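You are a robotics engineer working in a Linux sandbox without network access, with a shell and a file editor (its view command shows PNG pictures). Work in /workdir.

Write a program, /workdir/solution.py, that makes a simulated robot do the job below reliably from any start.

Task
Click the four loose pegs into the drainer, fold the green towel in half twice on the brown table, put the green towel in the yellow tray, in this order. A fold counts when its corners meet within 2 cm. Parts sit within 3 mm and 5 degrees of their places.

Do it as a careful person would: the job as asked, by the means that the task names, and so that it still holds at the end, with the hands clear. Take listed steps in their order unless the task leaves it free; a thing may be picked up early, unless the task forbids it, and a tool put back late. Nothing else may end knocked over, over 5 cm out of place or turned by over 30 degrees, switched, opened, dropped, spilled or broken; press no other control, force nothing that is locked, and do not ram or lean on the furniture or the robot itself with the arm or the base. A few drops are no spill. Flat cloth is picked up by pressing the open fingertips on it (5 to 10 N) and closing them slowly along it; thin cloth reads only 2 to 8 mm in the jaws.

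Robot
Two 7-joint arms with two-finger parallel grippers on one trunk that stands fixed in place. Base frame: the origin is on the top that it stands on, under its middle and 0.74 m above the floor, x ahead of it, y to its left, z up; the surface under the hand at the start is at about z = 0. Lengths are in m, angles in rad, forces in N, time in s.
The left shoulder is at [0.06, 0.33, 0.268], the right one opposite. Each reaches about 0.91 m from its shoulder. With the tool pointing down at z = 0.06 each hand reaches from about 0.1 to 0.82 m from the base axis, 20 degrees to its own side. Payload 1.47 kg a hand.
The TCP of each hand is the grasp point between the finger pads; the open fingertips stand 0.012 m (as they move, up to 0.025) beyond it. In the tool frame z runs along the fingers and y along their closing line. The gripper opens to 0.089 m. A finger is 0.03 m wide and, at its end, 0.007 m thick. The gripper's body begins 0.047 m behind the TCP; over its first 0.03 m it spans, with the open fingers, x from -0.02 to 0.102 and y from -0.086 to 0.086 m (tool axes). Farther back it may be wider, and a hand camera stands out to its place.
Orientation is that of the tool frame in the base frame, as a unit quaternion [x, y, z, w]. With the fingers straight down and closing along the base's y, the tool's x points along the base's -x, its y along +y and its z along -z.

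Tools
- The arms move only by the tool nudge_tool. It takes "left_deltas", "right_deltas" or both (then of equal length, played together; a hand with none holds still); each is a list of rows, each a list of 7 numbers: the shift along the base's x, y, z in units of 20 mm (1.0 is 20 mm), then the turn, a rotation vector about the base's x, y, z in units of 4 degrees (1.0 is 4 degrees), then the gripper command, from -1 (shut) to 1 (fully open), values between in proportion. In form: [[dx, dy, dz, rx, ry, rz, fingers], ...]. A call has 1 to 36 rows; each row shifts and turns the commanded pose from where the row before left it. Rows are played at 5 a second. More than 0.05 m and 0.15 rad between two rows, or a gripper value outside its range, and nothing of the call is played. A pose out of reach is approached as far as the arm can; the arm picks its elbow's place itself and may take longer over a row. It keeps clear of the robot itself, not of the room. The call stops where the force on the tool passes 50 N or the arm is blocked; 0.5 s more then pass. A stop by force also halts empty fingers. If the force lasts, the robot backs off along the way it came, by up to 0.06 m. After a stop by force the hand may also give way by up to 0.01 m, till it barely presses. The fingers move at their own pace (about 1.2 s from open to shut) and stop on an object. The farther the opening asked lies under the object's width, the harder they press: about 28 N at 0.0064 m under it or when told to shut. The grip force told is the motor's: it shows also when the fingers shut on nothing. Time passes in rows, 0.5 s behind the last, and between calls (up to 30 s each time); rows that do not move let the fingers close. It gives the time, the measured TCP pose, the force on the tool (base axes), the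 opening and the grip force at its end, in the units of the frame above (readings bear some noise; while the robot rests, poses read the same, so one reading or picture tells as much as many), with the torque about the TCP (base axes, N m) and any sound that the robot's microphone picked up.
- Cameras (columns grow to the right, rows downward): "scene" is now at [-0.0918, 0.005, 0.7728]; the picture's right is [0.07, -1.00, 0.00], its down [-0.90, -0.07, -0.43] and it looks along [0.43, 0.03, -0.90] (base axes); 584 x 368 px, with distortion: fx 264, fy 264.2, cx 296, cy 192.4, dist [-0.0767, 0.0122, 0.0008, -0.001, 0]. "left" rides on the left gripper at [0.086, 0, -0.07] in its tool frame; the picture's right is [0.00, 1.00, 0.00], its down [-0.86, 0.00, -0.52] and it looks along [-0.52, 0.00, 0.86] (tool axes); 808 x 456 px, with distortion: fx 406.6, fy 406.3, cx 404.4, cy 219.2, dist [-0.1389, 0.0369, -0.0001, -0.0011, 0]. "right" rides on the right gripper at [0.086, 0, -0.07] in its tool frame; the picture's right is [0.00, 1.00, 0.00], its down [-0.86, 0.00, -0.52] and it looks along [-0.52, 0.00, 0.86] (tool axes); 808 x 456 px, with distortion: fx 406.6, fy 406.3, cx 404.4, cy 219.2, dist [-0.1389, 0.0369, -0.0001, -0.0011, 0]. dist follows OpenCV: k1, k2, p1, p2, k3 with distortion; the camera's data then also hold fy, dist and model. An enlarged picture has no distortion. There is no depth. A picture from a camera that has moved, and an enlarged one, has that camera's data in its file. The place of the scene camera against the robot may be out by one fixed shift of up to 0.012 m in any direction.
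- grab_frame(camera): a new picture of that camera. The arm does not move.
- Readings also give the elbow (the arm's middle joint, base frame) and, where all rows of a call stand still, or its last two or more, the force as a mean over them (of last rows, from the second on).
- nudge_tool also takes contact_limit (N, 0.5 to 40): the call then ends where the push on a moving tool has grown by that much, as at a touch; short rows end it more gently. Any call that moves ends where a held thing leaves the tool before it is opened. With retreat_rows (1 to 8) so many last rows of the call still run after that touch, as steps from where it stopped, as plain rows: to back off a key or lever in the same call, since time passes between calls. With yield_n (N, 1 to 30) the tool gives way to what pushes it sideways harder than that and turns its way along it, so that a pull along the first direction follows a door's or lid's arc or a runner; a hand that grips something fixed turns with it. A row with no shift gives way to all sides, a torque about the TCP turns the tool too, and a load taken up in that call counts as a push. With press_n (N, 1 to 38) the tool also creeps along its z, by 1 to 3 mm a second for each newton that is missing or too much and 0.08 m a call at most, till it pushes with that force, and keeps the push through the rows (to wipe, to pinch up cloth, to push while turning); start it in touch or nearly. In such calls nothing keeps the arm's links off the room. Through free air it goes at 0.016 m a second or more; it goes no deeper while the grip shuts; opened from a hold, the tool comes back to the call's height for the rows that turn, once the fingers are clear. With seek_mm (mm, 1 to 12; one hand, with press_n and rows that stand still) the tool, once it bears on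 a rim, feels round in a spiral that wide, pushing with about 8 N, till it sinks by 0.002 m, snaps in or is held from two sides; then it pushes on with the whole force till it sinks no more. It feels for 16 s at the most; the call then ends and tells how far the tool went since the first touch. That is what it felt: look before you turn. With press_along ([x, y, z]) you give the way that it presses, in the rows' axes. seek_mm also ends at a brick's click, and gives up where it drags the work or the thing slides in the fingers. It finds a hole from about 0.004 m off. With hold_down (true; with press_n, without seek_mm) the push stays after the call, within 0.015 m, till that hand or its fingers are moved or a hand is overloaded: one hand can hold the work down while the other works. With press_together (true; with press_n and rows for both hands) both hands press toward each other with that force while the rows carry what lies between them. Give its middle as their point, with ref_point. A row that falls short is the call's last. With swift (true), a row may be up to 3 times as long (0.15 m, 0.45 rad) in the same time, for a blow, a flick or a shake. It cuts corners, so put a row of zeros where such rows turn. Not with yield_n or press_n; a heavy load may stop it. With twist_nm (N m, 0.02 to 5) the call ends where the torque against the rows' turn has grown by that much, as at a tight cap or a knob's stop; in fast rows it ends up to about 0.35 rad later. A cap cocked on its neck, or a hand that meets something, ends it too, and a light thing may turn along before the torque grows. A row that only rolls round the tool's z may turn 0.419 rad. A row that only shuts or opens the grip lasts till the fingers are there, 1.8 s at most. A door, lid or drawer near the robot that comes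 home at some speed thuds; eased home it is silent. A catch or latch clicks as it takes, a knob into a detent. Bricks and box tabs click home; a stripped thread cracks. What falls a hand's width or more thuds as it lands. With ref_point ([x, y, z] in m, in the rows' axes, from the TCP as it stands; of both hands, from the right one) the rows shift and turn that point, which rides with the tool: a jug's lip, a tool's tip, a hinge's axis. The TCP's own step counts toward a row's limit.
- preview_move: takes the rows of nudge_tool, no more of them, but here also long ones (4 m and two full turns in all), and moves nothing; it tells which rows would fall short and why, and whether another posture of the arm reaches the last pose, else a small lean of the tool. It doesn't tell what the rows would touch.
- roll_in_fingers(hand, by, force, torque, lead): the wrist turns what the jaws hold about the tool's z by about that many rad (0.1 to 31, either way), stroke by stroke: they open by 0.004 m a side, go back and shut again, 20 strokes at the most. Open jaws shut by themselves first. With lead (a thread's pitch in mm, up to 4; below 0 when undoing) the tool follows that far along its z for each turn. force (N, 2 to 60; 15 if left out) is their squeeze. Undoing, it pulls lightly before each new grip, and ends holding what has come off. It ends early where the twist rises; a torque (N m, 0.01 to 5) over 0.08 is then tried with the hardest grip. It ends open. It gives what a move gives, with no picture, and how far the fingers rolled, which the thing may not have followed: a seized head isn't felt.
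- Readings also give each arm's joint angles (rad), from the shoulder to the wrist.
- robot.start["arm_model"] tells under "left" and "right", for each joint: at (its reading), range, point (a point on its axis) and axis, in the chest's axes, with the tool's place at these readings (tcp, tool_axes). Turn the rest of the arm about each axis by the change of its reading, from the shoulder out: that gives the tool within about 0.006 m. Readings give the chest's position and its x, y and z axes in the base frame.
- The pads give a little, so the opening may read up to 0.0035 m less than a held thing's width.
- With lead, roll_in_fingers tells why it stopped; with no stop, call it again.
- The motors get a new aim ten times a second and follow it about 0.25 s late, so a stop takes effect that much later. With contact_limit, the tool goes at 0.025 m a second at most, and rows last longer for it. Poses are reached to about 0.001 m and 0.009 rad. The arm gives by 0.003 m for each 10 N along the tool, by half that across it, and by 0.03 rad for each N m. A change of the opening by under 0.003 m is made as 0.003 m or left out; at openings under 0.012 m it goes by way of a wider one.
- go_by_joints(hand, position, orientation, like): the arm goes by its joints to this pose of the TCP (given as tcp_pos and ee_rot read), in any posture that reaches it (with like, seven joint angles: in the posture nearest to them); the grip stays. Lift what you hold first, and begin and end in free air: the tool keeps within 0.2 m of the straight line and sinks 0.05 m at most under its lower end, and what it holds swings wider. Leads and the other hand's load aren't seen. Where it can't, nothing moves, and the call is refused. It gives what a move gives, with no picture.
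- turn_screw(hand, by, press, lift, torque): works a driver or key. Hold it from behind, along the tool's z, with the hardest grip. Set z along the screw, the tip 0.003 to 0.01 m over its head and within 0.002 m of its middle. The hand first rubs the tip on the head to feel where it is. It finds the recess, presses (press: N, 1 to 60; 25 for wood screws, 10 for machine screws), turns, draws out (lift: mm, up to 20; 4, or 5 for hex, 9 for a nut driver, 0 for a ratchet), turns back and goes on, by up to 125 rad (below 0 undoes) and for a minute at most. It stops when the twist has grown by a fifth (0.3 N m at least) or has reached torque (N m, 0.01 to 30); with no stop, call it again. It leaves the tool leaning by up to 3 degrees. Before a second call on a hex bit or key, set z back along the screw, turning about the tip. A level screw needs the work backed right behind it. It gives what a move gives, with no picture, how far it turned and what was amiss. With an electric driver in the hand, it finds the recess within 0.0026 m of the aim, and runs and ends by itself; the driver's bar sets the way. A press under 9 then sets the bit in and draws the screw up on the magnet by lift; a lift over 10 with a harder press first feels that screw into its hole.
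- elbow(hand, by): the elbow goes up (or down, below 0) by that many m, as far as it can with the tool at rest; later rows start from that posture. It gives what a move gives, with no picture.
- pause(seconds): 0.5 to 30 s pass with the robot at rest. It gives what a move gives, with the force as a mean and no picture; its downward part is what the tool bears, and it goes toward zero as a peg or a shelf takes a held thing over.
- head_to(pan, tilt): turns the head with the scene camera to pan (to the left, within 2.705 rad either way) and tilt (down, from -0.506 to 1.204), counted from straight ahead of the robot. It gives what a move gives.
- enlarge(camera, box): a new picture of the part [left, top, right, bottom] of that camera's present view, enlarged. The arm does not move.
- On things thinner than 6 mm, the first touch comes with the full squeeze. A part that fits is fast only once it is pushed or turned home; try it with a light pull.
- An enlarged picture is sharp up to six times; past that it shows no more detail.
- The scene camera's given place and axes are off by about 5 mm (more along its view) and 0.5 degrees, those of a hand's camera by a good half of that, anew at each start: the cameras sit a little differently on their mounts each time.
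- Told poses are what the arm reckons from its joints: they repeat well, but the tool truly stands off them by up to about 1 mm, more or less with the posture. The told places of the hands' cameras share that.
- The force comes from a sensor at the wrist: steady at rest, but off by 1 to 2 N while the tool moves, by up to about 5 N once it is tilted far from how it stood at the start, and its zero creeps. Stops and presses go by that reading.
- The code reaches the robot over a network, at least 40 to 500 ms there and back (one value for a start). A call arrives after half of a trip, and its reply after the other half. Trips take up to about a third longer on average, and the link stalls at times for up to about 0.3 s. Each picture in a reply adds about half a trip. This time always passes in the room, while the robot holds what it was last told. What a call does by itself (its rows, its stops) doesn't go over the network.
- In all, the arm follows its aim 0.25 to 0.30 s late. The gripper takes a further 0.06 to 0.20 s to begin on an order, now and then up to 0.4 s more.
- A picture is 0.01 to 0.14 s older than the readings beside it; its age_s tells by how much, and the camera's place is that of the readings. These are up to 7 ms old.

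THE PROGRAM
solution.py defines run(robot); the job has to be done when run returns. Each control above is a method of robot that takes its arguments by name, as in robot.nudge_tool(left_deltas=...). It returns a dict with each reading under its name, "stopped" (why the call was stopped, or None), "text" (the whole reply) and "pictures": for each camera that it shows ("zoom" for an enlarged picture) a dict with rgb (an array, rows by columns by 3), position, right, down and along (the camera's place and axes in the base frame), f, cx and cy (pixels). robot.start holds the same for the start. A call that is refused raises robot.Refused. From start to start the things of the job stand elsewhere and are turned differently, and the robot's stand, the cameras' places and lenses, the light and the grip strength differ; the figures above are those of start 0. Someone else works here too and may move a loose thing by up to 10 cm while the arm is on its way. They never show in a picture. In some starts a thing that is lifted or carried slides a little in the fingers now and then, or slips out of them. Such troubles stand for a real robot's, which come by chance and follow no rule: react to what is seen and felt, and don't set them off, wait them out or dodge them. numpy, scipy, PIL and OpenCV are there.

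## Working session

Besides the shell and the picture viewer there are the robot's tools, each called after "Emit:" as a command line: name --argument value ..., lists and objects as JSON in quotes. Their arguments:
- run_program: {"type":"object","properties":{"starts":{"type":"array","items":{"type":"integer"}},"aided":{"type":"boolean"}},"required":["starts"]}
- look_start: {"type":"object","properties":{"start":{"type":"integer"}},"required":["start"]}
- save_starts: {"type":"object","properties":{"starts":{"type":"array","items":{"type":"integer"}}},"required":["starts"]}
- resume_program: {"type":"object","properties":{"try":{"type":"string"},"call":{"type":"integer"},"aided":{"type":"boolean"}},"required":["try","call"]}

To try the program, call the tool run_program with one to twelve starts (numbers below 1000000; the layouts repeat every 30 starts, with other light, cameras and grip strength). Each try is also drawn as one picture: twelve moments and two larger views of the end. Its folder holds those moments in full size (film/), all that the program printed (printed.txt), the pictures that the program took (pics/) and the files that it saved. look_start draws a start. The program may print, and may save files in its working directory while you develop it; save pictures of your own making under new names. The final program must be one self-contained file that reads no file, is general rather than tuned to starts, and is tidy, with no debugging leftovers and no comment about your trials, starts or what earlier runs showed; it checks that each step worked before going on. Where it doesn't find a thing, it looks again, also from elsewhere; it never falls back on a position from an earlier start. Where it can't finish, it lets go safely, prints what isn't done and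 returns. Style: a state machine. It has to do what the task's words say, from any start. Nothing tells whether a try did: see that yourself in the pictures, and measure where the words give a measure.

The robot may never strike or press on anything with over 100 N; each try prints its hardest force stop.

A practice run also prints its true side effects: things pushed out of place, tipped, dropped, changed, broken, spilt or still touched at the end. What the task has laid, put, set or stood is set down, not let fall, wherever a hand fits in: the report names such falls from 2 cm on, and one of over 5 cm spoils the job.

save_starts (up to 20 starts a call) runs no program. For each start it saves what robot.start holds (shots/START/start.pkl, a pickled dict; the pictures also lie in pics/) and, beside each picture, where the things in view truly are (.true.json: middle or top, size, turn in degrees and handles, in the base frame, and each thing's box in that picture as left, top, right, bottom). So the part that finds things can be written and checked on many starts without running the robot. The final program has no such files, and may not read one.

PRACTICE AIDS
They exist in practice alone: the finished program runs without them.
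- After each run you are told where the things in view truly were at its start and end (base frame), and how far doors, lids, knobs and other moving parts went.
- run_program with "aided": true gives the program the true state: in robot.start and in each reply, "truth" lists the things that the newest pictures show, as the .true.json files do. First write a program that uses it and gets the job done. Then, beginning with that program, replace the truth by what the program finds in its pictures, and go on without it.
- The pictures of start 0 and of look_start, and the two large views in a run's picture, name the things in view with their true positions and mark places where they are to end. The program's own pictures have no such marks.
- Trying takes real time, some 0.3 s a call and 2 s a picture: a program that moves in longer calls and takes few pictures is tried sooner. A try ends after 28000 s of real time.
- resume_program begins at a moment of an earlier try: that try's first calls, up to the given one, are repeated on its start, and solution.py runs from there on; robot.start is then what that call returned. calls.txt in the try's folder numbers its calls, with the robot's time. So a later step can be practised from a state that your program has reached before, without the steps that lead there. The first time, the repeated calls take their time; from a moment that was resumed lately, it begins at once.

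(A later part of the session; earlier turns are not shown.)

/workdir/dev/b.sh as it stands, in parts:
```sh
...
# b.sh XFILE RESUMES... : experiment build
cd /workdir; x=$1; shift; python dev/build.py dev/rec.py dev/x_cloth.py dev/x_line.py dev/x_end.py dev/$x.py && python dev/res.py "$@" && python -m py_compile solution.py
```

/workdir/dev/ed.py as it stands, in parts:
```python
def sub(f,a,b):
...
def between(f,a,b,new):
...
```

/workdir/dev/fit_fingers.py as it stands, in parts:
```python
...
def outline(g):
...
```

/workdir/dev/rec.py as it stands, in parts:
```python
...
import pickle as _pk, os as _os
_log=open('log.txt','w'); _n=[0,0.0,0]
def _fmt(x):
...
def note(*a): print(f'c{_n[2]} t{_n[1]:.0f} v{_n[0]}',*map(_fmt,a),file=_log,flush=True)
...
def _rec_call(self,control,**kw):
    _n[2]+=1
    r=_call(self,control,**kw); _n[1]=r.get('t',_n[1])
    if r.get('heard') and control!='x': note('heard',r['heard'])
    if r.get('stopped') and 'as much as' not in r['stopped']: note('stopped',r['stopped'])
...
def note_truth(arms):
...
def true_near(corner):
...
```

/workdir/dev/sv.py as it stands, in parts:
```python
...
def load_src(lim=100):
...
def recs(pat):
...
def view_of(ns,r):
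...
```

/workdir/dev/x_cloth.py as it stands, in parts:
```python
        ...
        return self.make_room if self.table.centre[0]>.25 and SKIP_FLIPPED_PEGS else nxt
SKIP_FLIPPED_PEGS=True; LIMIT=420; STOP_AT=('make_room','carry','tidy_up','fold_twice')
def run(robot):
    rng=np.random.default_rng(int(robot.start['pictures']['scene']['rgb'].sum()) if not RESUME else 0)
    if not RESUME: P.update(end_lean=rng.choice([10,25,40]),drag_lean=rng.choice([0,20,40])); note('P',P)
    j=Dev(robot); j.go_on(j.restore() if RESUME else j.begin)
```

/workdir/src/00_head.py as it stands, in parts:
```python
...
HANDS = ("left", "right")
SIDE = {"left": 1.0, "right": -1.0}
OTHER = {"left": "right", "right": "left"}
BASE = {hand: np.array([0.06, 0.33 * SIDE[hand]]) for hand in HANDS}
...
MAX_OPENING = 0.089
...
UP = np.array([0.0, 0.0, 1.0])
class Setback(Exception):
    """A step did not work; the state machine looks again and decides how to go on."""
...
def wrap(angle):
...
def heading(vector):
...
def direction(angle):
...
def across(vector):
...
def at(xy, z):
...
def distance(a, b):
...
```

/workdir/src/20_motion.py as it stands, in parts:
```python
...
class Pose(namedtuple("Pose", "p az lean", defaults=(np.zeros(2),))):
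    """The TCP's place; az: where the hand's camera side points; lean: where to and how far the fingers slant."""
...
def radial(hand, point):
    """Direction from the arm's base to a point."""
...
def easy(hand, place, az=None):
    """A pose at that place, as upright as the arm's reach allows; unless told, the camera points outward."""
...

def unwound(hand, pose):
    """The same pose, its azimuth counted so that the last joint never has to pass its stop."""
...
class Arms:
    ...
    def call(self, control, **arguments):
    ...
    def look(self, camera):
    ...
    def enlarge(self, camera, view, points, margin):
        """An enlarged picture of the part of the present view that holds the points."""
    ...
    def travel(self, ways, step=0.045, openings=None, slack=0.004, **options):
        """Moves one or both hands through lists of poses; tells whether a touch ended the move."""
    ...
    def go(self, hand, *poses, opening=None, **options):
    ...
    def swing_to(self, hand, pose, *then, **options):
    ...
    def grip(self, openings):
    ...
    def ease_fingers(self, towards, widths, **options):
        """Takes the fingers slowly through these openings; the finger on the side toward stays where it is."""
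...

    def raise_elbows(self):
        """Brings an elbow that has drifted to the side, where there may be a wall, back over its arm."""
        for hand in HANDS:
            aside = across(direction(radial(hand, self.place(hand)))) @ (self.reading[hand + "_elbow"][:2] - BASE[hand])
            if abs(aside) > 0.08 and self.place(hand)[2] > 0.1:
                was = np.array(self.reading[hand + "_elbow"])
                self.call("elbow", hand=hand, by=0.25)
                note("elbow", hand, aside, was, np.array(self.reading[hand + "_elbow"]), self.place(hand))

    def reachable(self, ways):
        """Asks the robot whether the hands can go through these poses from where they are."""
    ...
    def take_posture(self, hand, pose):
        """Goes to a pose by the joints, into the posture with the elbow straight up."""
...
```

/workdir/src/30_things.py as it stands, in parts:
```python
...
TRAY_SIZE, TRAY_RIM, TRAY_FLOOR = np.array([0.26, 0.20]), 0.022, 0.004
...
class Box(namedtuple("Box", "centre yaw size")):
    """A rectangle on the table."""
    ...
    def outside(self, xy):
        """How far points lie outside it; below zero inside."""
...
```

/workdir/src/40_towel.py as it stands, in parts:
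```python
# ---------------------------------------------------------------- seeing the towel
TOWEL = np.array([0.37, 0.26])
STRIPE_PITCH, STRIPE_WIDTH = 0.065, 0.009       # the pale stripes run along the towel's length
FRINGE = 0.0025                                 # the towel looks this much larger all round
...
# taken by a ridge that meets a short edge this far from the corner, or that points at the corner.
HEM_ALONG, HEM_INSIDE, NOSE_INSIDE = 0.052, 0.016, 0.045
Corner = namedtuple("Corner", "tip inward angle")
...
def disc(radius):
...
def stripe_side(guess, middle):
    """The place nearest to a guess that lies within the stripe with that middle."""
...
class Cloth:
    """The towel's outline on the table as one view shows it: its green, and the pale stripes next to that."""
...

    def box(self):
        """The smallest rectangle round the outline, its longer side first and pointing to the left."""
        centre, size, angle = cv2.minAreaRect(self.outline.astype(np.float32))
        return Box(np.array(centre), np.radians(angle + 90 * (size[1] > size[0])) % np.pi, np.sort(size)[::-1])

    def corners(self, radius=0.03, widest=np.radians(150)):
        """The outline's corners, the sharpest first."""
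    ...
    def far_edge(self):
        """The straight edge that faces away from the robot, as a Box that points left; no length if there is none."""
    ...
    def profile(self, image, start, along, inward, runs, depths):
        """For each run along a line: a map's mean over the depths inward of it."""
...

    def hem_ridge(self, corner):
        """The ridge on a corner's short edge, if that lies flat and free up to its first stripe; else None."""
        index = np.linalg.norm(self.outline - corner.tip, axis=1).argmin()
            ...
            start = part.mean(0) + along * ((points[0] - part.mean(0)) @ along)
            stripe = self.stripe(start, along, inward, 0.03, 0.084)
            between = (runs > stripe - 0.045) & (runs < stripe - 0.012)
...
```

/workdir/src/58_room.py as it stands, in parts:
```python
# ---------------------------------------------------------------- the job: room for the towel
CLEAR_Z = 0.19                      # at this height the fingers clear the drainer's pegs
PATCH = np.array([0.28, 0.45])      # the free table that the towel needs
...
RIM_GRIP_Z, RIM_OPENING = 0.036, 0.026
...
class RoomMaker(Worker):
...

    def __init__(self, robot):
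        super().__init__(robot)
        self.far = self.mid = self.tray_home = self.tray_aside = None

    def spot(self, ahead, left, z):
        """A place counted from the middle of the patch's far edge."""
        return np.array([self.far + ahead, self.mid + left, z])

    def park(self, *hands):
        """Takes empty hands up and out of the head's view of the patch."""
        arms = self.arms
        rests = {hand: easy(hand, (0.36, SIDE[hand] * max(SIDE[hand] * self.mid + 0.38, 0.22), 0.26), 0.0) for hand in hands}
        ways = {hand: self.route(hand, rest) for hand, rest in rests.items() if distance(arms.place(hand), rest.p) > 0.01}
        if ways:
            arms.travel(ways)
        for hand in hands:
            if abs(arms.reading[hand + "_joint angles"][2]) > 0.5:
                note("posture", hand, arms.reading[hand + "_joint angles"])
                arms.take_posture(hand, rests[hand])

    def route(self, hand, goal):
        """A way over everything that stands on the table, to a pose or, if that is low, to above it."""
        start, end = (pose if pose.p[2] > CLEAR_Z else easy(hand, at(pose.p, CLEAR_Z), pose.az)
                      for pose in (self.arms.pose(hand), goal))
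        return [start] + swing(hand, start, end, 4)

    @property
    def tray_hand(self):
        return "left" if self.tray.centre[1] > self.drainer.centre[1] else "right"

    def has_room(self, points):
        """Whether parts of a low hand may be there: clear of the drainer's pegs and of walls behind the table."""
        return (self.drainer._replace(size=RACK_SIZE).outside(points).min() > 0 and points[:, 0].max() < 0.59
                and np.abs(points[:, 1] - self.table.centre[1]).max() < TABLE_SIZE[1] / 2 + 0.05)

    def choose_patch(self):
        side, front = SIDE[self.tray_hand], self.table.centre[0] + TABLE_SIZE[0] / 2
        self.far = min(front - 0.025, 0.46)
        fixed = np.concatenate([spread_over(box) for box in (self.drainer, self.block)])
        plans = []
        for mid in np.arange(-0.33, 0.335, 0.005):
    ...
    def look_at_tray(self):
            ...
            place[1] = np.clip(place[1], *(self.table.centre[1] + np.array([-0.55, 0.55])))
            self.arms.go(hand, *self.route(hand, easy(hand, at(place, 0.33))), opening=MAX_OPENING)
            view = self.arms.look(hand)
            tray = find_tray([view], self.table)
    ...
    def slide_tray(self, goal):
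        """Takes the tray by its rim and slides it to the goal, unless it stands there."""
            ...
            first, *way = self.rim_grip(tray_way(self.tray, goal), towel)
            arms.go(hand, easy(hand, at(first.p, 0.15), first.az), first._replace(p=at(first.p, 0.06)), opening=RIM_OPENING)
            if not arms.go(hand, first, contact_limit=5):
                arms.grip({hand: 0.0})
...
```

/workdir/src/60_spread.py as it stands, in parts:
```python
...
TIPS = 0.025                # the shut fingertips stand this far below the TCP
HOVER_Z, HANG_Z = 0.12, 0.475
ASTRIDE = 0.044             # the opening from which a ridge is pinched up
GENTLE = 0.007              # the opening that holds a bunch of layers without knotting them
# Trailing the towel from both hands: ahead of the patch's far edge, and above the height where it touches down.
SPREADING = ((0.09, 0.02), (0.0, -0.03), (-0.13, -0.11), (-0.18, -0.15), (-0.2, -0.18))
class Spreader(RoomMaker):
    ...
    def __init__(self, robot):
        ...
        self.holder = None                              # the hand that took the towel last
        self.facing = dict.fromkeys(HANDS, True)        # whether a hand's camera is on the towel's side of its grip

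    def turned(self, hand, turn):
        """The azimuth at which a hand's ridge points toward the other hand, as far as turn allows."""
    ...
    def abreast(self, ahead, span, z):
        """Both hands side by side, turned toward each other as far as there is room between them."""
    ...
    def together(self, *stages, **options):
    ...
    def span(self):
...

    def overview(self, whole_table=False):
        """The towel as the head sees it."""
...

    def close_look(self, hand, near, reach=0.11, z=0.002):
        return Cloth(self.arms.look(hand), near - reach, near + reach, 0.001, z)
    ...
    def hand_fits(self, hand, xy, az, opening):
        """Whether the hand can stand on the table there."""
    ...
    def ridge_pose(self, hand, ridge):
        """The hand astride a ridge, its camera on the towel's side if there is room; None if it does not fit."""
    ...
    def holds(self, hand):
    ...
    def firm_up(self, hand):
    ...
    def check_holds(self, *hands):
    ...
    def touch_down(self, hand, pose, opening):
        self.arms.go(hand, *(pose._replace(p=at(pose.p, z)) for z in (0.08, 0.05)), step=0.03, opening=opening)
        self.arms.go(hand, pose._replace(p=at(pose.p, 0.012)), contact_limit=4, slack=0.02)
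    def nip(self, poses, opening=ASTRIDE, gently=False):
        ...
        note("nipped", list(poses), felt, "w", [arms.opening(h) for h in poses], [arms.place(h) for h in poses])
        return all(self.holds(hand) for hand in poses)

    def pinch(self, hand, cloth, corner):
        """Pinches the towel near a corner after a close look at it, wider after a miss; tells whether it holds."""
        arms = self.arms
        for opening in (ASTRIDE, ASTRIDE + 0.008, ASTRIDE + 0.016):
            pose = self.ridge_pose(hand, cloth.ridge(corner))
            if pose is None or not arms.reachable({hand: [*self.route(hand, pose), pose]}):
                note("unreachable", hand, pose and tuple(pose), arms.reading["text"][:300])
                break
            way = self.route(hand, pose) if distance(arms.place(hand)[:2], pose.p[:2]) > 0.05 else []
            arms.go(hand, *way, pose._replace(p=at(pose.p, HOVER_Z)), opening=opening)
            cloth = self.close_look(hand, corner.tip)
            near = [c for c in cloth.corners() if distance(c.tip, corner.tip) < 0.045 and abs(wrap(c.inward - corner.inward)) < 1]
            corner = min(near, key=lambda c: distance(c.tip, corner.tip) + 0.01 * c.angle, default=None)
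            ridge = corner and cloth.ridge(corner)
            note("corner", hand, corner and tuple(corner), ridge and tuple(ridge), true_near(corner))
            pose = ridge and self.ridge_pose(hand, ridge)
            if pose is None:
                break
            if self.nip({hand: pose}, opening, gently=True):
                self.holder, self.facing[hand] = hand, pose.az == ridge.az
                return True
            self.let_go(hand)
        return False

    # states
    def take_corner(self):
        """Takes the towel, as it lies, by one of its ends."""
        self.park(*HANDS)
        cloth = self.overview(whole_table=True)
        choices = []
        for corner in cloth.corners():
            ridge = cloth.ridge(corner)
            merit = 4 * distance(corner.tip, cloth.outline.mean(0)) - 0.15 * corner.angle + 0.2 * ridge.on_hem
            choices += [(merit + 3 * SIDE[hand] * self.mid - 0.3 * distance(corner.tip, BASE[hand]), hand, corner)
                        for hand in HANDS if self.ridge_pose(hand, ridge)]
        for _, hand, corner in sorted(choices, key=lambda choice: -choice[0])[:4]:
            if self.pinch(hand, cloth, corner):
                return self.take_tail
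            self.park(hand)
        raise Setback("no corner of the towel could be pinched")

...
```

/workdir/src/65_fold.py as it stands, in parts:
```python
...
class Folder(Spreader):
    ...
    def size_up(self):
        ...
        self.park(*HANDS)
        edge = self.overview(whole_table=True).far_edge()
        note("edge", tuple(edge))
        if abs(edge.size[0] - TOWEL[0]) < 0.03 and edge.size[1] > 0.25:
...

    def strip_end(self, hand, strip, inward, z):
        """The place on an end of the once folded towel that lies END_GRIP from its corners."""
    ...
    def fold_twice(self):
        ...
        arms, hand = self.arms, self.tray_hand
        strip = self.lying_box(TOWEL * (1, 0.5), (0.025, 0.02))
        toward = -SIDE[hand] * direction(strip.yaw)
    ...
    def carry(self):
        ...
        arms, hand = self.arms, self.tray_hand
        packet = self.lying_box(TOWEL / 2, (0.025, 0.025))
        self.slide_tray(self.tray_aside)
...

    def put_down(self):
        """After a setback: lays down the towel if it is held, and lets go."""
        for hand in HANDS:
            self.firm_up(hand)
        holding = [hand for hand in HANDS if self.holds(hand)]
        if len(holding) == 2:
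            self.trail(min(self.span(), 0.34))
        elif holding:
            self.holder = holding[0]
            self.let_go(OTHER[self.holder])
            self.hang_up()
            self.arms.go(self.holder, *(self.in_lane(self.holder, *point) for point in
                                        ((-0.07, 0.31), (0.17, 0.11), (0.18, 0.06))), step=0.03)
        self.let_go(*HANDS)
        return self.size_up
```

```bash
cd /workdir; cp -r src src_old_1310
cat dev/ed.py; python - <<'E'
import sys; sys.path.insert(0,'dev')
from ed import *
T='src/40_towel.py'
sub(T,"TOWEL = np.array([0.37, 0.26])","TOWEL = np.array([0.37, 0.272])")
sub(T,"STRIPE_PITCH, STRIPE_WIDTH = 0.065, 0.009 ","STRIPE_PITCH, STRIPE_WIDTH = 0.068, 0.010 ")
sub(T,"= 0.052, 0.016, 0.045","= 0.054, 0.016, 0.045")
sub(T,"0.03, 0.084)","0.03, 0.088)")
sub(T,'''    def box(self):
        """The smallest rectangle round the outline, its longer side first and pointing to the left."""
        centre, size, angle = cv2.minAreaRect(self.outline.astype(np.float32))
''','''    def box(self, part=slice(None)):
        """The smallest rectangle round (part of) the outline, its longer side first and pointing to the left."""
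        centre, size, angle = cv2.minAreaRect(self.outline[part].astype(np.float32))
''')
sub(T,'''    def hem_ridge(self, corner):
''','''    def stripe_run(self, within=None):
        """The stripes' direction (in a Box, if one is given), and from 0 to 1 how well they agree on it."""
        pale = cv2.GaussianBlur(self.stripes, (0, 0), 0.002 / self.grid.step)
        inside = cv2.erode(self.mask, disc(0.006 / self.grid.step)) > 0
        if within is not None:
            inside &= within.outside(self.grid.xy) < 0
        doubled = -(cv2.Sobel(pale, -1, 1, 0) + 1j * cv2.Sobel(pale, -1, 0, 1))[inside] ** 2
        return float(np.angle(doubled.sum()) / 2 % np.pi), float(np.abs(doubled.sum()) / (np.abs(doubled).sum() + 1e-9))

    def hem_ridge(self, corner):
''')
E
cd dev; cat > t_ear.py <<'E'
from sv import *; import numpy as np, cv2,re
ns=load_src(); globals().update(ns)
for f in sorted(glob.glob(f'/workdir/runs/{sys.argv[1]}*/log.txt')):
    run=f.split('/')[-2]; R=recs(run); prev=None; last=None
    for l in open(f):
        p=l.split()
        if len(p)<5: continue
        if p[3]=='plan': far,mid=float(p[4]),float(p[5])
        if p[3]=='state': prev,last=last,p[4]
        if p[3]=='far':
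            n=int(p[2][1:]); r=R[n]; lo,hi=np.array([far-.31,mid-.29]),np.array([far+.1,mid+.29])
            cl=Cloth(view_of(ns,r),lo,hi); a,c=cl.stripe_run(); a2,c2=cl.stripe_run(Box(np.array([far-.05,mid]),0.,np.array([.18,.5])))
            s=f'{run[9:]}:{n} {prev[:9]} all {np.degrees(a)-90:.0f} {c:.2f} far {np.degrees(a2)-90:.0f} {c2:.2f} area {cl.area:.3f}'
            if n+1 in R and R[n+1]['zoom'] and R[n+1]['pic']['f']==r['pic']['f']:
                r=R[n+1]; cl=Cloth(view_of(ns,r),lo,hi); h=min(HANDS,key=lambda h:r['tcp'][h][2]); held=r['tcp'][h][:2]; s+=' held '+h[0]
                for co in cl.corners():
                    ri=cl.hem_ridge(co)
                    if ri:
                        w=held-ri.xy; a,c=cl.stripe_run(Box(ri.xy+w/2,heading(w),np.array([np.linalg.norm(w),.09])))
                        s+=f' | d{np.linalg.norm(w):.2f} aim{np.degrees(wrap(ri.az-heading(w))):.0f} join{c*np.cos(2*(a-heading(w))):.2f}'
            print(s)
E
python t_ear.py 050
```

```text
def sub(f,a,b):
    f='/workdir/'+f; s=open(f).read(); assert s.count(a)==1,(f,a,s.count(a)); open(f,'w').write(s.replace(a,b))
def between(f,a,b,new):
    f='/workdir/'+f; s=open(f).read(); assert s.count(a)==1,(f,a,s.count(a)); i=s.index(a); j=s.index(b,i) if b else len(s); open(f,'w').write(s[:i]+new+s[j:])
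150:39 take_tail all 4 0.66 far 7 0.54 area 0.047
150:46 take_tail all 11 0.67 far 7 0.66 area 0.034 held r
154:17 take_tail all -2 0.56 far -14 0.58 area 0.036 held l
154:23 take_tail all -0 0.66 far -14 0.54 area 0.040 held r | d0.29 aim2 join0.66
154:27 take_ear all 26 0.68 far 76 1.00 area 0.018 held l | d0.28 aim23 join0.69
154:32 take_tail all 15 0.65 far 2 0.50 area 0.042 held r | d0.28 aim-13 join0.30
154:36 take_ear all 31 0.64 far 37 0.63 area 0.025 held l | d0.25 aim18 join0.56 | d0.29 aim35 join0.45
154:40 take_ear all 20 0.90 far 23 0.94 area 0.041 held r
154:45 take_tail all -24 0.64 far -30 0.54 area 0.043 held l | d0.32 aim-50 join0.33
154:51 take_tail all -31 0.46 far -36 0.72 area 0.038
155:14 take_tail all 18 0.79 far 21 0.79 area 0.055
155:20 size_up all 1 0.62 far 1 0.62 area 0.067
155:26 size_up all -0 0.71 far 0 0.65 area 0.072
156:32 take_tail all -5 0.59 far -13 0.66 area 0.058
156:49 take_tail all -1 0.37 far -8 0.30 area 0.045
158:39 take_tail all 19 0.80 far 22 0.87 area 0.041 held l | d0.32 aim10 join0.71 | d0.31 aim0 join0.73
158:43 take_ear all -12 0.78 far -10 0.77 area 0.043 held r | d0.35 aim-11 join0.93 | d0.34 aim-14 join0.95
158:47 take_ear all 2 0.81 far 15 0.79 area 0.044 held l | d0.33 aim-5 join0.64
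163:14 take_tail all -4 0.46 far -35 0.87 area 0.032 held l | d0.31 aim2 join0.84 | d0.18 aim90 join-0.47
163:18 take_ear all -3 0.63 far -4 0.63 area 0.058
163:25 take_tail all -22 0.81 far -22 0.95 area 0.042 held l | d0.37 aim-32 join0.42 | d0.15 aim95 join-0.32 | d0.39 aim-28 join0.39
163:30 take_tail all 30 0.63 far 36 0.60 area 0.042 held r | d0.27 aim-16 join-0.26 | d0.16 aim-82 join-0.81
163:34 take_ear all 36 0.29 far 35 0.18 area 0.031 held l | d0.32 aim41 join0.20 | d0.21 aim30 join0.27
163:38 take_ear all 18 0.93 far 21 0.98 area 0.042 held r | d0.13 aim-90 join-0.95
163:43 take_tail all 21 0.83 far 24 0.76 area 0.038 held l | d0.32 aim8 join0.89 | d0.35 aim33 join0.79
163:47 take_ear all 1 0.66 far 3 0.57 area 0.062
164:37 take_tail all 17 0.61 far 20 0.54 area 0.038 held r | d0.29 aim-5 join0.07 | d0.27 aim46 join0.56
164:41 take_ear all 32 0.48 far 23 0.54 area 0.030 held l | d0.24 aim25 join0.64 | d0.04 aim129 join-0.93 | d0.26 aim-94 join-0.01
164:45 take_ear all 17 0.74 far 21 0.56 area 0.046 held r
165:14 take_tail all -13 0.48 far -13 0.45 area 0.039 held l | d0.33 aim0 join0.33 | d0.33 aim-7 join0.26
165:18 take_ear all -3 0.78 far -6 0.78 area 0.044
165:24 size_up all -1 0.78 far -3 0.71 area 0.065
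166:33 take_tail all 28 0.58 far 26 0.37 area 0.037 held l | d0.31 aim13 join0.67 | d0.35 aim24 join0.49 | d0.36 aim-77 join0.32
166:37 take_ear all 1 0.59 far 2 0.58 area 0.067
169:32 take_tail all 33 0.79 far 38 0.87 area 0.045 held l | d0.31 aim15 join0.86
169:36 take_ear all 14 0.62 far 20 0.71 area 0.051
169:46 take_tail all -7 0.63 far -7 0.66 area 0.066
179:14 take_tail all 17 0.72 far 17 0.53 area 0.026 held l | d0.29 aim0 join0.71
179:18 take_ear all 7 0.73 far 10 0.68 area 0.048
179:30 take_tail all -22 0.82 far -22 0.85 area 0.039 held l | d0.32 aim8 join0.22
179:34 take_ear all -34 0.59 far -50 0.73 area 0.033 held r | d0.04 aim86 join0.87 | d0.25 aim-23 join0.67
179:38 take_ear all -17 0.85 far -18 0.82 area 0.047 held l | d0.13 aim95 join-0.63
179:43 take_tail all -19 0.82 far -22 0.89 area 0.042 held r | d0.29 aim3 join0.87
179:47 take_ear all -11 0.52 far -21 0.56 area 0.041
```

```bash
cd /workdir/dev; python vw.py 5 384 050_start154:17,18,23,24,32,33,45,46 050_start156:32,49 050_start163:14,15,18,25,26 050_start165:14,15,18 050_start150:39,46,47 050_start164:37,38 050_start179:15,47
```

```text
(no output)
```

View /workdir/view/a.png

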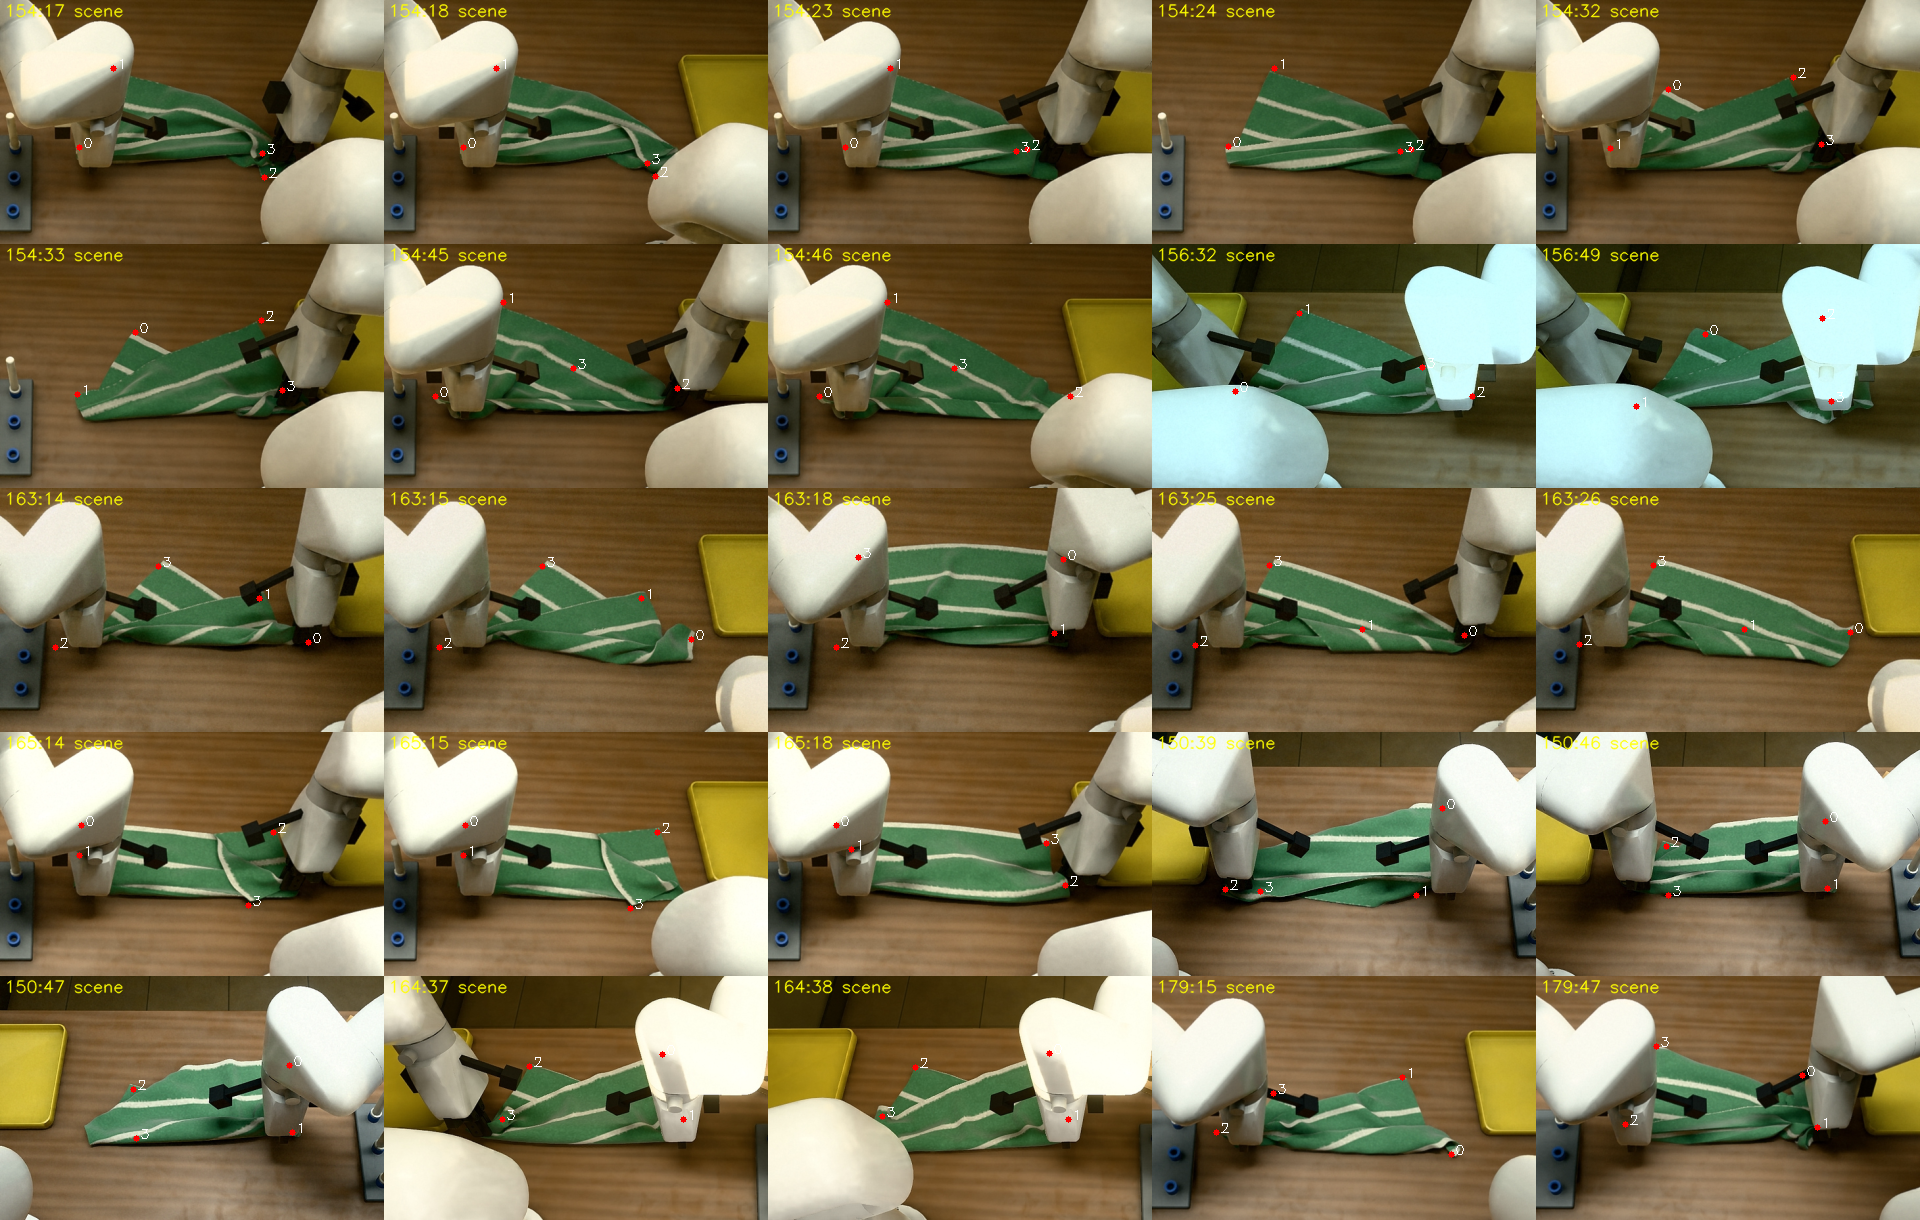

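```bash
cd /workdir; python - <<'E'
import sys; sys.path.insert(0,'dev')
from ed import *
M='src/20_motion.py'
sub(M,'''def unwound(hand, pose):''','''def raised(hand, pose, z):
    """The pose at another height, leaning as much more as the arm needs there."""
    place = at(pose.p, z)
    return Pose(place, pose.az, pose.lean + easy(hand, place).lean - easy(hand, pose.p).lean)


def unwound(hand, pose):''')
between(M,'''    def raise_elbows(self):''','''    def reachable(''','''    def raise_elbows(self):
        """Brings an elbow that has drifted to the side, where there may be a wall, back over its arm."""
        for hand in HANDS:
            aside = across(direction(radial(hand, self.place(hand)))) @ (self.reading[hand + "_elbow"][:2] - BASE[hand])
            if abs(aside) > 0.08:
                was, tcp = np.array(self.reading[hand + "_elbow"]), self.place(hand)
                self.call("elbow", hand=hand, by=0.25)
                note("elbow", hand, aside, was, np.array(self.reading[hand + "_elbow"]), self.place(hand) - tcp)

''')
R='src/58_room.py'
sub(R,"CLEAR_Z = 0.19                      # at this height the fingers clear the drainer's pegs","CLEAR_Z = 0.24                      # from this height on a hand may move freely over the drainer's pegs")
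between(R,'''    def park(self, *hands):''','''    @property''','''    def move_over(self, goals, opening=None):
        """Takes empty hands over everything on the table to poses or, where these are low, to above them."""
        arms = self.arms
        goals = {hand: easy(hand, at(goal.p, max(goal.p[2], CLEAR_Z)), goal.az) for hand, goal in goals.items()}
        lifts = {hand: [easy(hand, at(arms.place(hand), CLEAR_Z), arms.pose(hand).az)]
                 for hand in goals if arms.place(hand)[2] < CLEAR_Z - 0.01}
        if lifts:
            arms.raise_elbows()
            arms.travel(lifts, slack=0.02)
        for hand, goal in goals.items():
            if distance(arms.place(hand), goal.p) > 0.01 or abs(wrap(arms.pose(hand).az - goal.az)) > 0.05:
                arms.take_posture(hand, goal)
            if opening is not None and arms.asked[hand] != opening:
                arms.grip({hand: opening})

    def park(self, *hands):
        """Takes empty hands up and out of the head's view of the patch."""
        self.move_over({hand: Pose(np.array([0.36, SIDE[hand] * max(SIDE[hand] * self.mid + 0.38, 0.22), 0.26]), 0.0)
                        for hand in hands})

''')
sub(R,"            self.arms.go(hand, *self.route(hand, easy(hand, at(place, 0.33))), opening=MAX_OPENING)\n","            self.move_over({hand: easy(hand, at(place, 0.33))}, MAX_OPENING)\n")
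sub(R,"            arms.go(hand, easy(hand, at(first.p, 0.15), first.az), first._replace(p=at(first.p, 0.06)), opening=RIM_OPENING)\n",
"            self.move_over({hand: first})\n            arms.go(hand, *(raised(hand, first, z) for z in (0.15, 0.06)), opening=RIM_OPENING)\n")

S='src/60_spread.py'
sub(S,"HOVER_Z, HANG_Z = 0.12, 0.475","HOVER_Z = 0.12")
sub(S,"# Trailing the towel from both hands","""ONE_LAYER = (0.0018, 0.003)     # the openings that a ridge of one layer gives
# Trailing the towel from one hand: from the patch's middle toward the hand's own side, and the height.
LANE = ((-0.2, 0.465), (0.02, 0.335), (0.14, 0.215), (0.2, 0.125))
# Trailing the towel from both hands""")
sub(S,'''        self.facing = dict.fromkeys(HANDS, True)        # whether a hand's camera is on the towel's side of its grip
''','''        self.facing = dict.fromkeys(HANDS, True)        # whether a hand's camera is on the towel's side of its grip
        self.on_hem = dict.fromkeys(HANDS, False)       # whether a hand holds one layer at a short edge
''')
between(S,'''    def overview(self, whole_table=False):''','''    def close_look(''','''    def zoom_in(self, low, high):
        bounds = at(list(itertools.product(*zip(low, high))), 0.0)
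        cloth = Cloth(self.arms.enlarge("scene", self.head_view, bounds, 4), low, high)
        note_truth(self.arms)
        return cloth

    def overview(self):
        """The towel on the patch, as the head sees it."""
        return self.zoom_in(self.spot(-0.31, -0.29, 0.0)[:2], self.spot(0.10, 0.29, 0.0)[:2])

    def find_towel(self):
        """The towel as the head sees it with both hands out of the way, wherever on the table it lies."""
        self.park(*HANDS)
        cloth = self.zoom_in((-0.05, -0.75), (0.68, 0.75))
        if cloth.area < 0.004:
            raise Setback("the towel was not found")
        return self.zoom_in(cloth.outline.min(0) - 0.07, cloth.outline.max(0) + 0.07)

''')
sub(S,"self.arms.go(hand, *(pose._replace(p=at(pose.p, z)) for z in (0.08, 0.05)), step=0.03, opening=opening)",
      "self.arms.go(hand, *(raised(hand, pose, z) for z in (0.08, 0.05)), step=0.03, opening=opening)")
sub(S,'''        return all(self.holds(hand) for hand in poses)

''','''        return all(arms.opening(hand) > ONE_LAYER[0] for hand in poses)

''')
between(S,'''    def pinch(self, hand, cloth, corner):''',None,'''    def pinch(self, hand, cloth, corner):
        """Pinches the towel near a corner after a close look at it, wider after a miss; tells whether it holds."""
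        arms = self.arms
        for opening in (ASTRIDE, ASTRIDE + 0.008, ASTRIDE + 0.016):
            pose = self.ridge_pose(hand, cloth.ridge(corner))
            if pose is None:
                break
            if distance(arms.place(hand)[:2], pose.p[:2]) > 0.05:
                self.move_over({hand: pose})
            arms.go(hand, raised(hand, pose, HOVER_Z), opening=opening, slack=0.02)
            cloth = self.close_look(hand, corner.tip)
            near = [c for c in cloth.corners() if distance(c.tip, corner.tip) < 0.045 and abs(wrap(c.inward - corner.inward)) < 1]
            corner = min(near, key=lambda c: distance(c.tip, corner.tip) + 0.01 * c.angle, default=None)
            ridge = corner and cloth.ridge(corner)
            note("corner", hand, corner and tuple(corner), ridge and tuple(ridge), true_near(corner))
            pose = ridge and self.ridge_pose(hand, ridge)
            if pose is None or not arms.reachable({hand: [raised(hand, pose, 0.08), pose]}):
                break
            if self.nip({hand: pose}, opening, gently=True):
                self.holder, self.facing[hand] = hand, pose.az == ridge.az
                self.on_hem[hand] = ridge.on_hem and arms.opening(hand) < ONE_LAYER[1]
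                return True
            self.let_go(hand)
        self.park(hand)
        return False

    def ear(self, cloth, picker, held):
        """The free corner, within the picker's reach, that a long edge lying on top joins to the place held; or None."""
        ears = []
        for corner in cloth.corners():
            ridge = cloth.hem_ridge(corner)
            if ridge and SIDE[picker] * (ridge.xy[1] - held[1]) > 0.18 and self.ridge_pose(picker, ridge):
                line = Box((ridge.xy + held) / 2, heading(held - ridge.xy), np.array([distance(ridge.xy, held), 0.09]))
                run, agreement = cloth.stripe_run(line)
                joined_up, aim = agreement * np.cos(2 * (run - line.yaw)), abs(wrap(ridge.az - line.yaw))
                note("ear", picker, corner.tip, line.size[0], joined_up, aim, true_near(corner))
                if 0.27 < line.size[0] < 0.39 and joined_up > 0.45 and aim < 0.35:
                    ears.append((joined_up - aim - 0.2 * corner.angle, corner))
        return max(ears, key=lambda ear: ear[0])[1] if ears else None

    # states
    def take_corner(self, cloth):
        """Takes the towel, as it lies, by the two corners of a long edge if it can, else by one corner or end."""
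        choices = []
        for corner, hand in itertools.product(cloth.corners(), HANDS):
            ridge = cloth.ridge(corner)
            if self.ridge_pose(hand, ridge):
                ear = self.ear(cloth, OTHER[hand], ridge.xy) if ridge.on_hem else None
                merit = (3 + 8 * (corner.tip[0] - self.far) + 2 * (ear is not None) if ridge.on_hem
                         else 4 * distance(corner.tip, cloth.outline.mean(0)))
                choices.append((merit - 0.15 * corner.angle + 3 * SIDE[hand] * self.mid - 0.3 * distance(corner.tip, BASE[hand]),
                                hand, corner, ear))
        for _, hand, corner, ear in sorted(choices, key=lambda choice: -choice[0])[:4]:
            if self.pinch(hand, cloth, corner):
                both = ear and self.on_hem[hand] and self.pinch(OTHER[hand], cloth, ear)
                self.on_hem = dict.fromkeys(HANDS, False) if both else self.on_hem
                return self.open_up if both else self.take_tail
        raise Setback("no corner of the towel could be pinched")

    def in_lane(self, hand, along, z):
        """A pose over the lane that crosses the patch toward the hand's own side."""
        place = self.spot(-0.11, along * SIDE[hand], z)
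        place[1] = np.clip(place[1], BASE[hand][1] - 0.66, BASE[hand][1] + 0.66)
        return easy(hand, place, self.turned(hand, np.pi / 4))

    def draw_out(self):
        """Lifts the towel by the one hand that holds it, and trails it on to the table along that hand's lane."""
        arms, hand = self.arms, self.holder
        self.park(OTHER[hand])
        start, lane = arms.pose(hand), [self.in_lane(hand, *point) for point in LANE]
        arms.go(hand, easy(hand, at(start.p + (lane[0].p - start.p) / 3, max(start.p[2], 0.38)), start.az), step=0.025)
        self.check_holds(hand)
        arms.raise_elbows()
        arms.swing_to(hand, lane[0], step=0.03, slack=0.03)
        arms.raise_elbows()
        arms.go(hand, *lane[1:], step=0.03)

    def take_tail(self):
        """The hanging towel ends in one of its corners: trails that on to the table and pinches it."""
        holder, picker = self.holder, OTHER[self.holder]
        self.draw_out()
        self.check_holds(holder)
        cloth = self.overview()
        ends = {corner.inward: SIDE[holder] * corner.tip[1] + 0.02 * corner.angle for corner in cloth.corners()}
        tails = [corner for corner in cloth.corners() if ends[corner.inward] < min(ends.values()) + 0.05]
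        for tail in sorted(tails, key=lambda corner: ends[corner.inward] - 0.05 * cloth.ridge(corner).on_hem):
            if self.pinch(picker, cloth, tail):
                return self.open_up
        raise Setback("the towel's tail could not be pinched")

    def trail(self, span):
        """Lets the towel down from both hands, drawing it toward the robot so that nothing is tucked under."""
        hang = np.interp(span, (0.17, 0.28), (0.335, 0.228))
        self.together(self.abreast(-0.03, span, hang + 0.07), self.abreast(SPREADING[0][0], span, hang + 0.055), step=0.03)
        self.together(*(self.abreast(ahead, span, hang + rise) for ahead, rise in SPREADING), step=0.022, slack=0.02)

    def open_up(self):
        """Draws the towel taut between both hands and trails it on to the patch.

        Held by opposite corners it then lies double, and the upper half's stripes lead to the hand that stays."""
        self.together(self.abreast(-0.06, np.clip(self.span(), 0.18, 0.26), 0.33), step=0.03)
        self.together(self.abreast(-0.06, 0.42, 0.33), contact_limit=2)
        note("stretch", self.span(), [self.arms.opening(h) for h in HANDS], self.facing, self.on_hem)
        self.check_holds(*HANDS)
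        self.trail(self.span() - 0.008)
        self.check_holds(*HANDS)
        run, _ = self.overview().stripe_run(Box(self.spot(-0.12, 0.0, 0.0)[:2], 0.0, np.array([0.14, 0.3])))
        self.holder = "left" if run > np.pi / 2 else "right"
        note("tilt", np.degrees(run) - 90)
        if abs(run - np.pi / 2) > 0.1 and self.on_hem[self.holder]:
            return self.take_ear
        self.let_go(*HANDS)
        return self.size_up

    def take_ear(self):
        """The other hand moves to the free corner that shares a long edge with the holder's."""
        holder, picker = self.holder, OTHER[self.holder]
        self.let_go(picker)
        self.park(picker)
        cloth = self.overview()
        ear = self.ear(cloth, picker, self.arms.place(holder)[:2])
        if ear and self.pinch(picker, cloth, ear):
            self.on_hem[holder] = False
            return self.open_up
        self.let_go(holder)
        return self.size_up
''')

F='src/65_fold.py'
between(F,'''    def __init__(self, robot):''','''    def strip_end(''','''    def __init__(self, robot):
        super().__init__(robot)
        self.doubts = 0         # how often the towel has looked flat to the head, but not from close by

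    def look_down(self, hand, xy, az, z=0.002):
        above = easy(hand, at(xy, 0.17), az)
        self.move_over({hand: above})
        self.arms.go(hand, above, opening=ASTRIDE, slack=0.02)
        return self.close_look(hand, xy, 0.2, z)

    def astride_middle(self, hand, edge):
        """The hand on the towel's middle line at the short edge on its side; None unless that edge lies straight."""
        inward, along = -SIDE[hand] * direction(edge.yaw), across(direction(edge.yaw))
        corner = edge.centre - edge.size[0] / 2 * inward
        cloth = self.look_down(hand, corner + 0.11 * along, heading(inward))
        corner = corner + (cloth.edge(corner, inward, along, (0.03, 0.08)) + FRINGE) * along
        if np.isnan(corner).any():
            return None
        middle, runs = TOWEL[1] / 2, np.arange(0.03, 0.3, 0.002)
        inside = cloth.edge(corner, along, inward, (middle - 0.02, middle + 0.02), 0.035)
        stripe = cloth.stripe(corner + 0.01 * inward, along, inward, middle - 0.025, middle + 0.02)
        depth = runs[np.argmin(cloth.profile(cloth.mask, corner, along, inward, runs, (0.03, 0.045, 0.06)) > 0.5)]
        note("end", hand, corner, "stripe", stripe, "depth", depth, "inside", inside)
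        if not (abs(stripe - middle) < 0.011 and depth > 0.208 - 0.008 * self.doubts and np.isfinite(inside)):
            return None
        xy = corner + stripe_side(middle, stripe) * along + (inside + HEM_INSIDE) * inward
        return Pose(at(xy, TIPS), heading(inward)) if self.hand_fits(hand, xy, heading(inward), ASTRIDE) else None

    def size_up(self):
        """Looks at how the towel lies. If it is flat, both hands take its middle line; else it is spread further."""
        cloth = self.find_towel()
        edge = cloth.far_edge()
        note("edge", tuple(edge), cloth.area)
        if abs(edge.size[0] - TOWEL[0]) < 0.025 and edge.size[1] > 0.25 and cloth.area > 0.068:
            self.slide_tray(self.tray_aside)
            poses = {hand: self.astride_middle(hand, edge) for hand in HANDS}
            if all(poses.values()) and not (FORCE_REGRIP and not self.doubts):
                if self.nip(poses):
                    return self.fold_once
                self.let_go(*HANDS)
                return self.size_up
            self.doubts += 1
            self.park(*HANDS)
        return self.take_corner(cloth)

    def fold_once(self):
        """Lifts the towel by its middle line and trails it down double, one end on the tray's rim."""
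        arms, side = self.arms, SIDE[self.tray_hand]
        half = np.array([0.0, self.span() / 2 + 0.0015, 0.0])
        self.together({hand: easy(hand, at(arms.place(hand), 0.18), arms.pose(hand).az) for hand in HANDS}, step=0.015)
        arms.look("left")
        end = self.tray.centre - (0.075, side * (TRAY_SIZE[0] / 2 - OVERHANG + HEM_INSIDE + half[1]))
        way = [{hand: easy(hand, place + SIDE[hand] * half + (hand == self.tray_hand) * 0.02 * UP, -SIDE[hand] * np.pi / 2)
                for hand in HANDS} for place in trailing(end, direction(0.0), TOWEL[1] / 2 + 0.013, 0.035)]
        way = [{hand: pose._replace(p=pose.p - at(TIPS * pose.lean, 0.0)) for hand, pose in stage.items()} for stage in way]
        self.together(way[0], step=0.02)
        self.check_holds(*HANDS)
        arms.look("scene")
        self.together(*way[1:], step=0.012)
        self.check_holds(*HANDS)
        arms.ease_fingers(dict.fromkeys(HANDS, direction(0.0)), np.linspace(0.005, 0.054, 8))
        return self.fold_twice

    def lying_box(self, length):
        """The rectangle of the folded towel, which is that long, found from its part away from the tray."""
        self.park(*HANDS)
        cloth = self.overview()
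        part = self.tray.outside(cloth.outline) > (0.06 if length > TOWEL[1] else 0.0)
        box = cloth.box(part if part.any() else slice(None))
        note("box", tuple(box))
        if abs(box.size[1] - 2 * FRINGE - TOWEL[1] / 2) > 0.018 or not -0.11 < box.size[0] - length < 0.035:
            raise Setback("the towel did not fold as it should")
        shift = SIDE[self.tray_hand] * (length + 2 * FRINGE - box.size[0]) / 2 * (length > TOWEL[1])
        return Box(box.centre + shift * direction(box.yaw), box.yaw, box.size + (2 * abs(shift), 0.0))

''')
sub(F,"strip = self.lying_box(TOWEL * (1, 0.5), (0.025, 0.02))","strip = self.lying_box(TOWEL[0])")
sub(F,"packet = self.lying_box(TOWEL / 2, (0.025, 0.025))","packet = self.lying_box(TOWEL[0] / 2)")
sub(F,"        self.overview(whole_table=True)\n","        self.find_towel()\n")
between(F,'''    def put_down(self):''',None,'''    def put_down(self):
        """After a setback: lays down the towel if it is held, and lets go."""
        arms = self.arms
        for hand in HANDS:
            self.firm_up(hand)
        holding = [hand for hand in HANDS if self.holds(hand)]
        if any(arms.place(hand)[2] > 0.13 for hand in holding):
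            if len(holding) == 2:
                self.trail(min(self.span(), 0.34))
            else:
                self.holder = holding[0]
                self.let_go(OTHER[self.holder])
                self.draw_out()
        if len(holding) == 1 and arms.place(holding[0])[2] > 0.07:
            arms.go(holding[0], self.in_lane(holding[0], 0.17, 0.06), step=0.03)
        self.let_go(*HANDS)
        return self.size_up
''')
sub('dev/x_cloth.py',"end_lean=rng.choice([10,25,40])","end_lean=rng.choice([20,40])")
sub('dev/x_cloth.py',"LIMIT=420","LIMIT=480")
sub('dev/rec.py',"    if r.get('heard')","    if 'left_elbow' in r: print(_n[2],control,*(_fmt(np.round(np.array(r[h+k]),2)) for h in HANDS for k in('_tcp_pos','_elbow','_joint angles')),file=_el,flush=True)\n    if r.get('heard')")
sub('dev/rec.py',"_n=[0,0.0,0]","_n=[0,0.0,0]; _el=open('elbows.txt','w')")
E
grep -n "route(" src/*.py; cd dev; sed -i 's/Box(np.array(\[far-.05,mid\]),0.,np.array(\[.18,.5\]))/Box(np.array([far-.12,mid]),0.,np.array([.14,.3]))/' t_ear.py; python t_ear.py 050 | grep take_tail | cut -d' ' -f1,4,7 | paste -sd';'; cat mock3.py
```

```text
150:39 4 3;150:46 11 11;154:17 -2 -3;154:23 -0 -2;154:32 15 14;154:45 -24 -25;154:51 -31 -34;155:14 18 16;156:32 -5 -6;156:49 -1 6;158:39 19 19;163:14 -4 -2;163:25 -22 -21;163:30 30 29;163:43 21 20;164:37 17 17;165:14 -13 -14;166:33 28 26;169:32 33 34;169:46 -7 -6;179:14 17 16;179:30 -22 -23;179:43 -19 -18
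# dry run with a drawn flat towel / strip / packet: catches plain bugs in the fold states
import sys,os,pickle,runpy,numpy as np,cv2
src=open('/workdir/dev/mock.py').read().split('runpy.run_path')[0]; sys.argv=sys.argv[:1]+['25']; exec(src)
SV=surveys()[min(surveys())] if SV is None else SV
g=runpy.run_path('/workdir/solution.py'); globals().update({k:g[k] for k in('Box','View','CAMERA_AXES','CAMERA_PLACE','TRAY_SIZE')})
W=dict(towel=Box(np.array([.30,0.]),np.pi/2+.03,np.array([.375,.265])),tray=Box(np.array([.345,.365]),np.pi/2,TRAY_SIZE))
def render(p):
    v=View(p); px=np.stack(np.meshgrid(np.arange(v.size[0]),np.arange(v.size[1])),-1); im=np.zeros(v.rgb.shape,np.uint8)+np.uint8((170,125,85))
    im[W['tray'].outside(v.on_level(px,.022))<0]=(215,195,50); xy=v.on_level(px,.002); t=W['towel']; m=t.outside(xy)<0; im[m]=(50,130,80)
    im[m&(((t.local(xy)[...,1]+t.size[1]/2-.0025)%.065)<.009)]=(200,205,195); return dict(p,rgb=im)
class R2(Robot):
    def grab_frame(s,camera):
        p=dict(Robot.grab_frame(s,camera)['pictures'][camera])
        if camera!='scene':
            r=R.from_quat(s.r[camera+'_ee_rot']); p['position']=s.r[camera+'_tcp_pos']+r.apply(CAMERA_PLACE); p['right'],p['down'],p['along']=r.apply(CAMERA_AXES)
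        return dict(pictures={camera:render(p)})
j=g['Dev'](R2()); j.table=Box(np.array([.115,0.]),0.,g['TABLE_SIZE']); j.tray=W['tray']; j.drainer=Box(np.array([.175,-.3]),0.,g['PLATE_SIZE']); j.block=Box(np.array([.38,-.35]),0.,g['BLOCK_SIZE']); j.head_view=j.arms.look('scene')
st=j.make_room
for k in range(8):
    print(st.__name__)
    if st.__name__=='fold_twice': W['towel']=Box(np.array([.35,.058]),np.pi/2,np.array([.375,.135]))
    if st.__name__=='carry': W['towel']=Box(np.array([.35,-.03]),np.pi/2,np.array([.19,.135]))
    st=st()
    if st is None: break
W['towel']=Box(np.array([.30,0.]),np.pi/2+.4,np.array([.375,.265]))
for st in (j.take_corner,j.take_tail,j.open_up,j.take_ear,j.put_down):
    try: print(st.__name__,st().__name__)
    except g['Setback'] as e: print(st.__name__,e)
print(open('log.txt').read()[-4500:])
```

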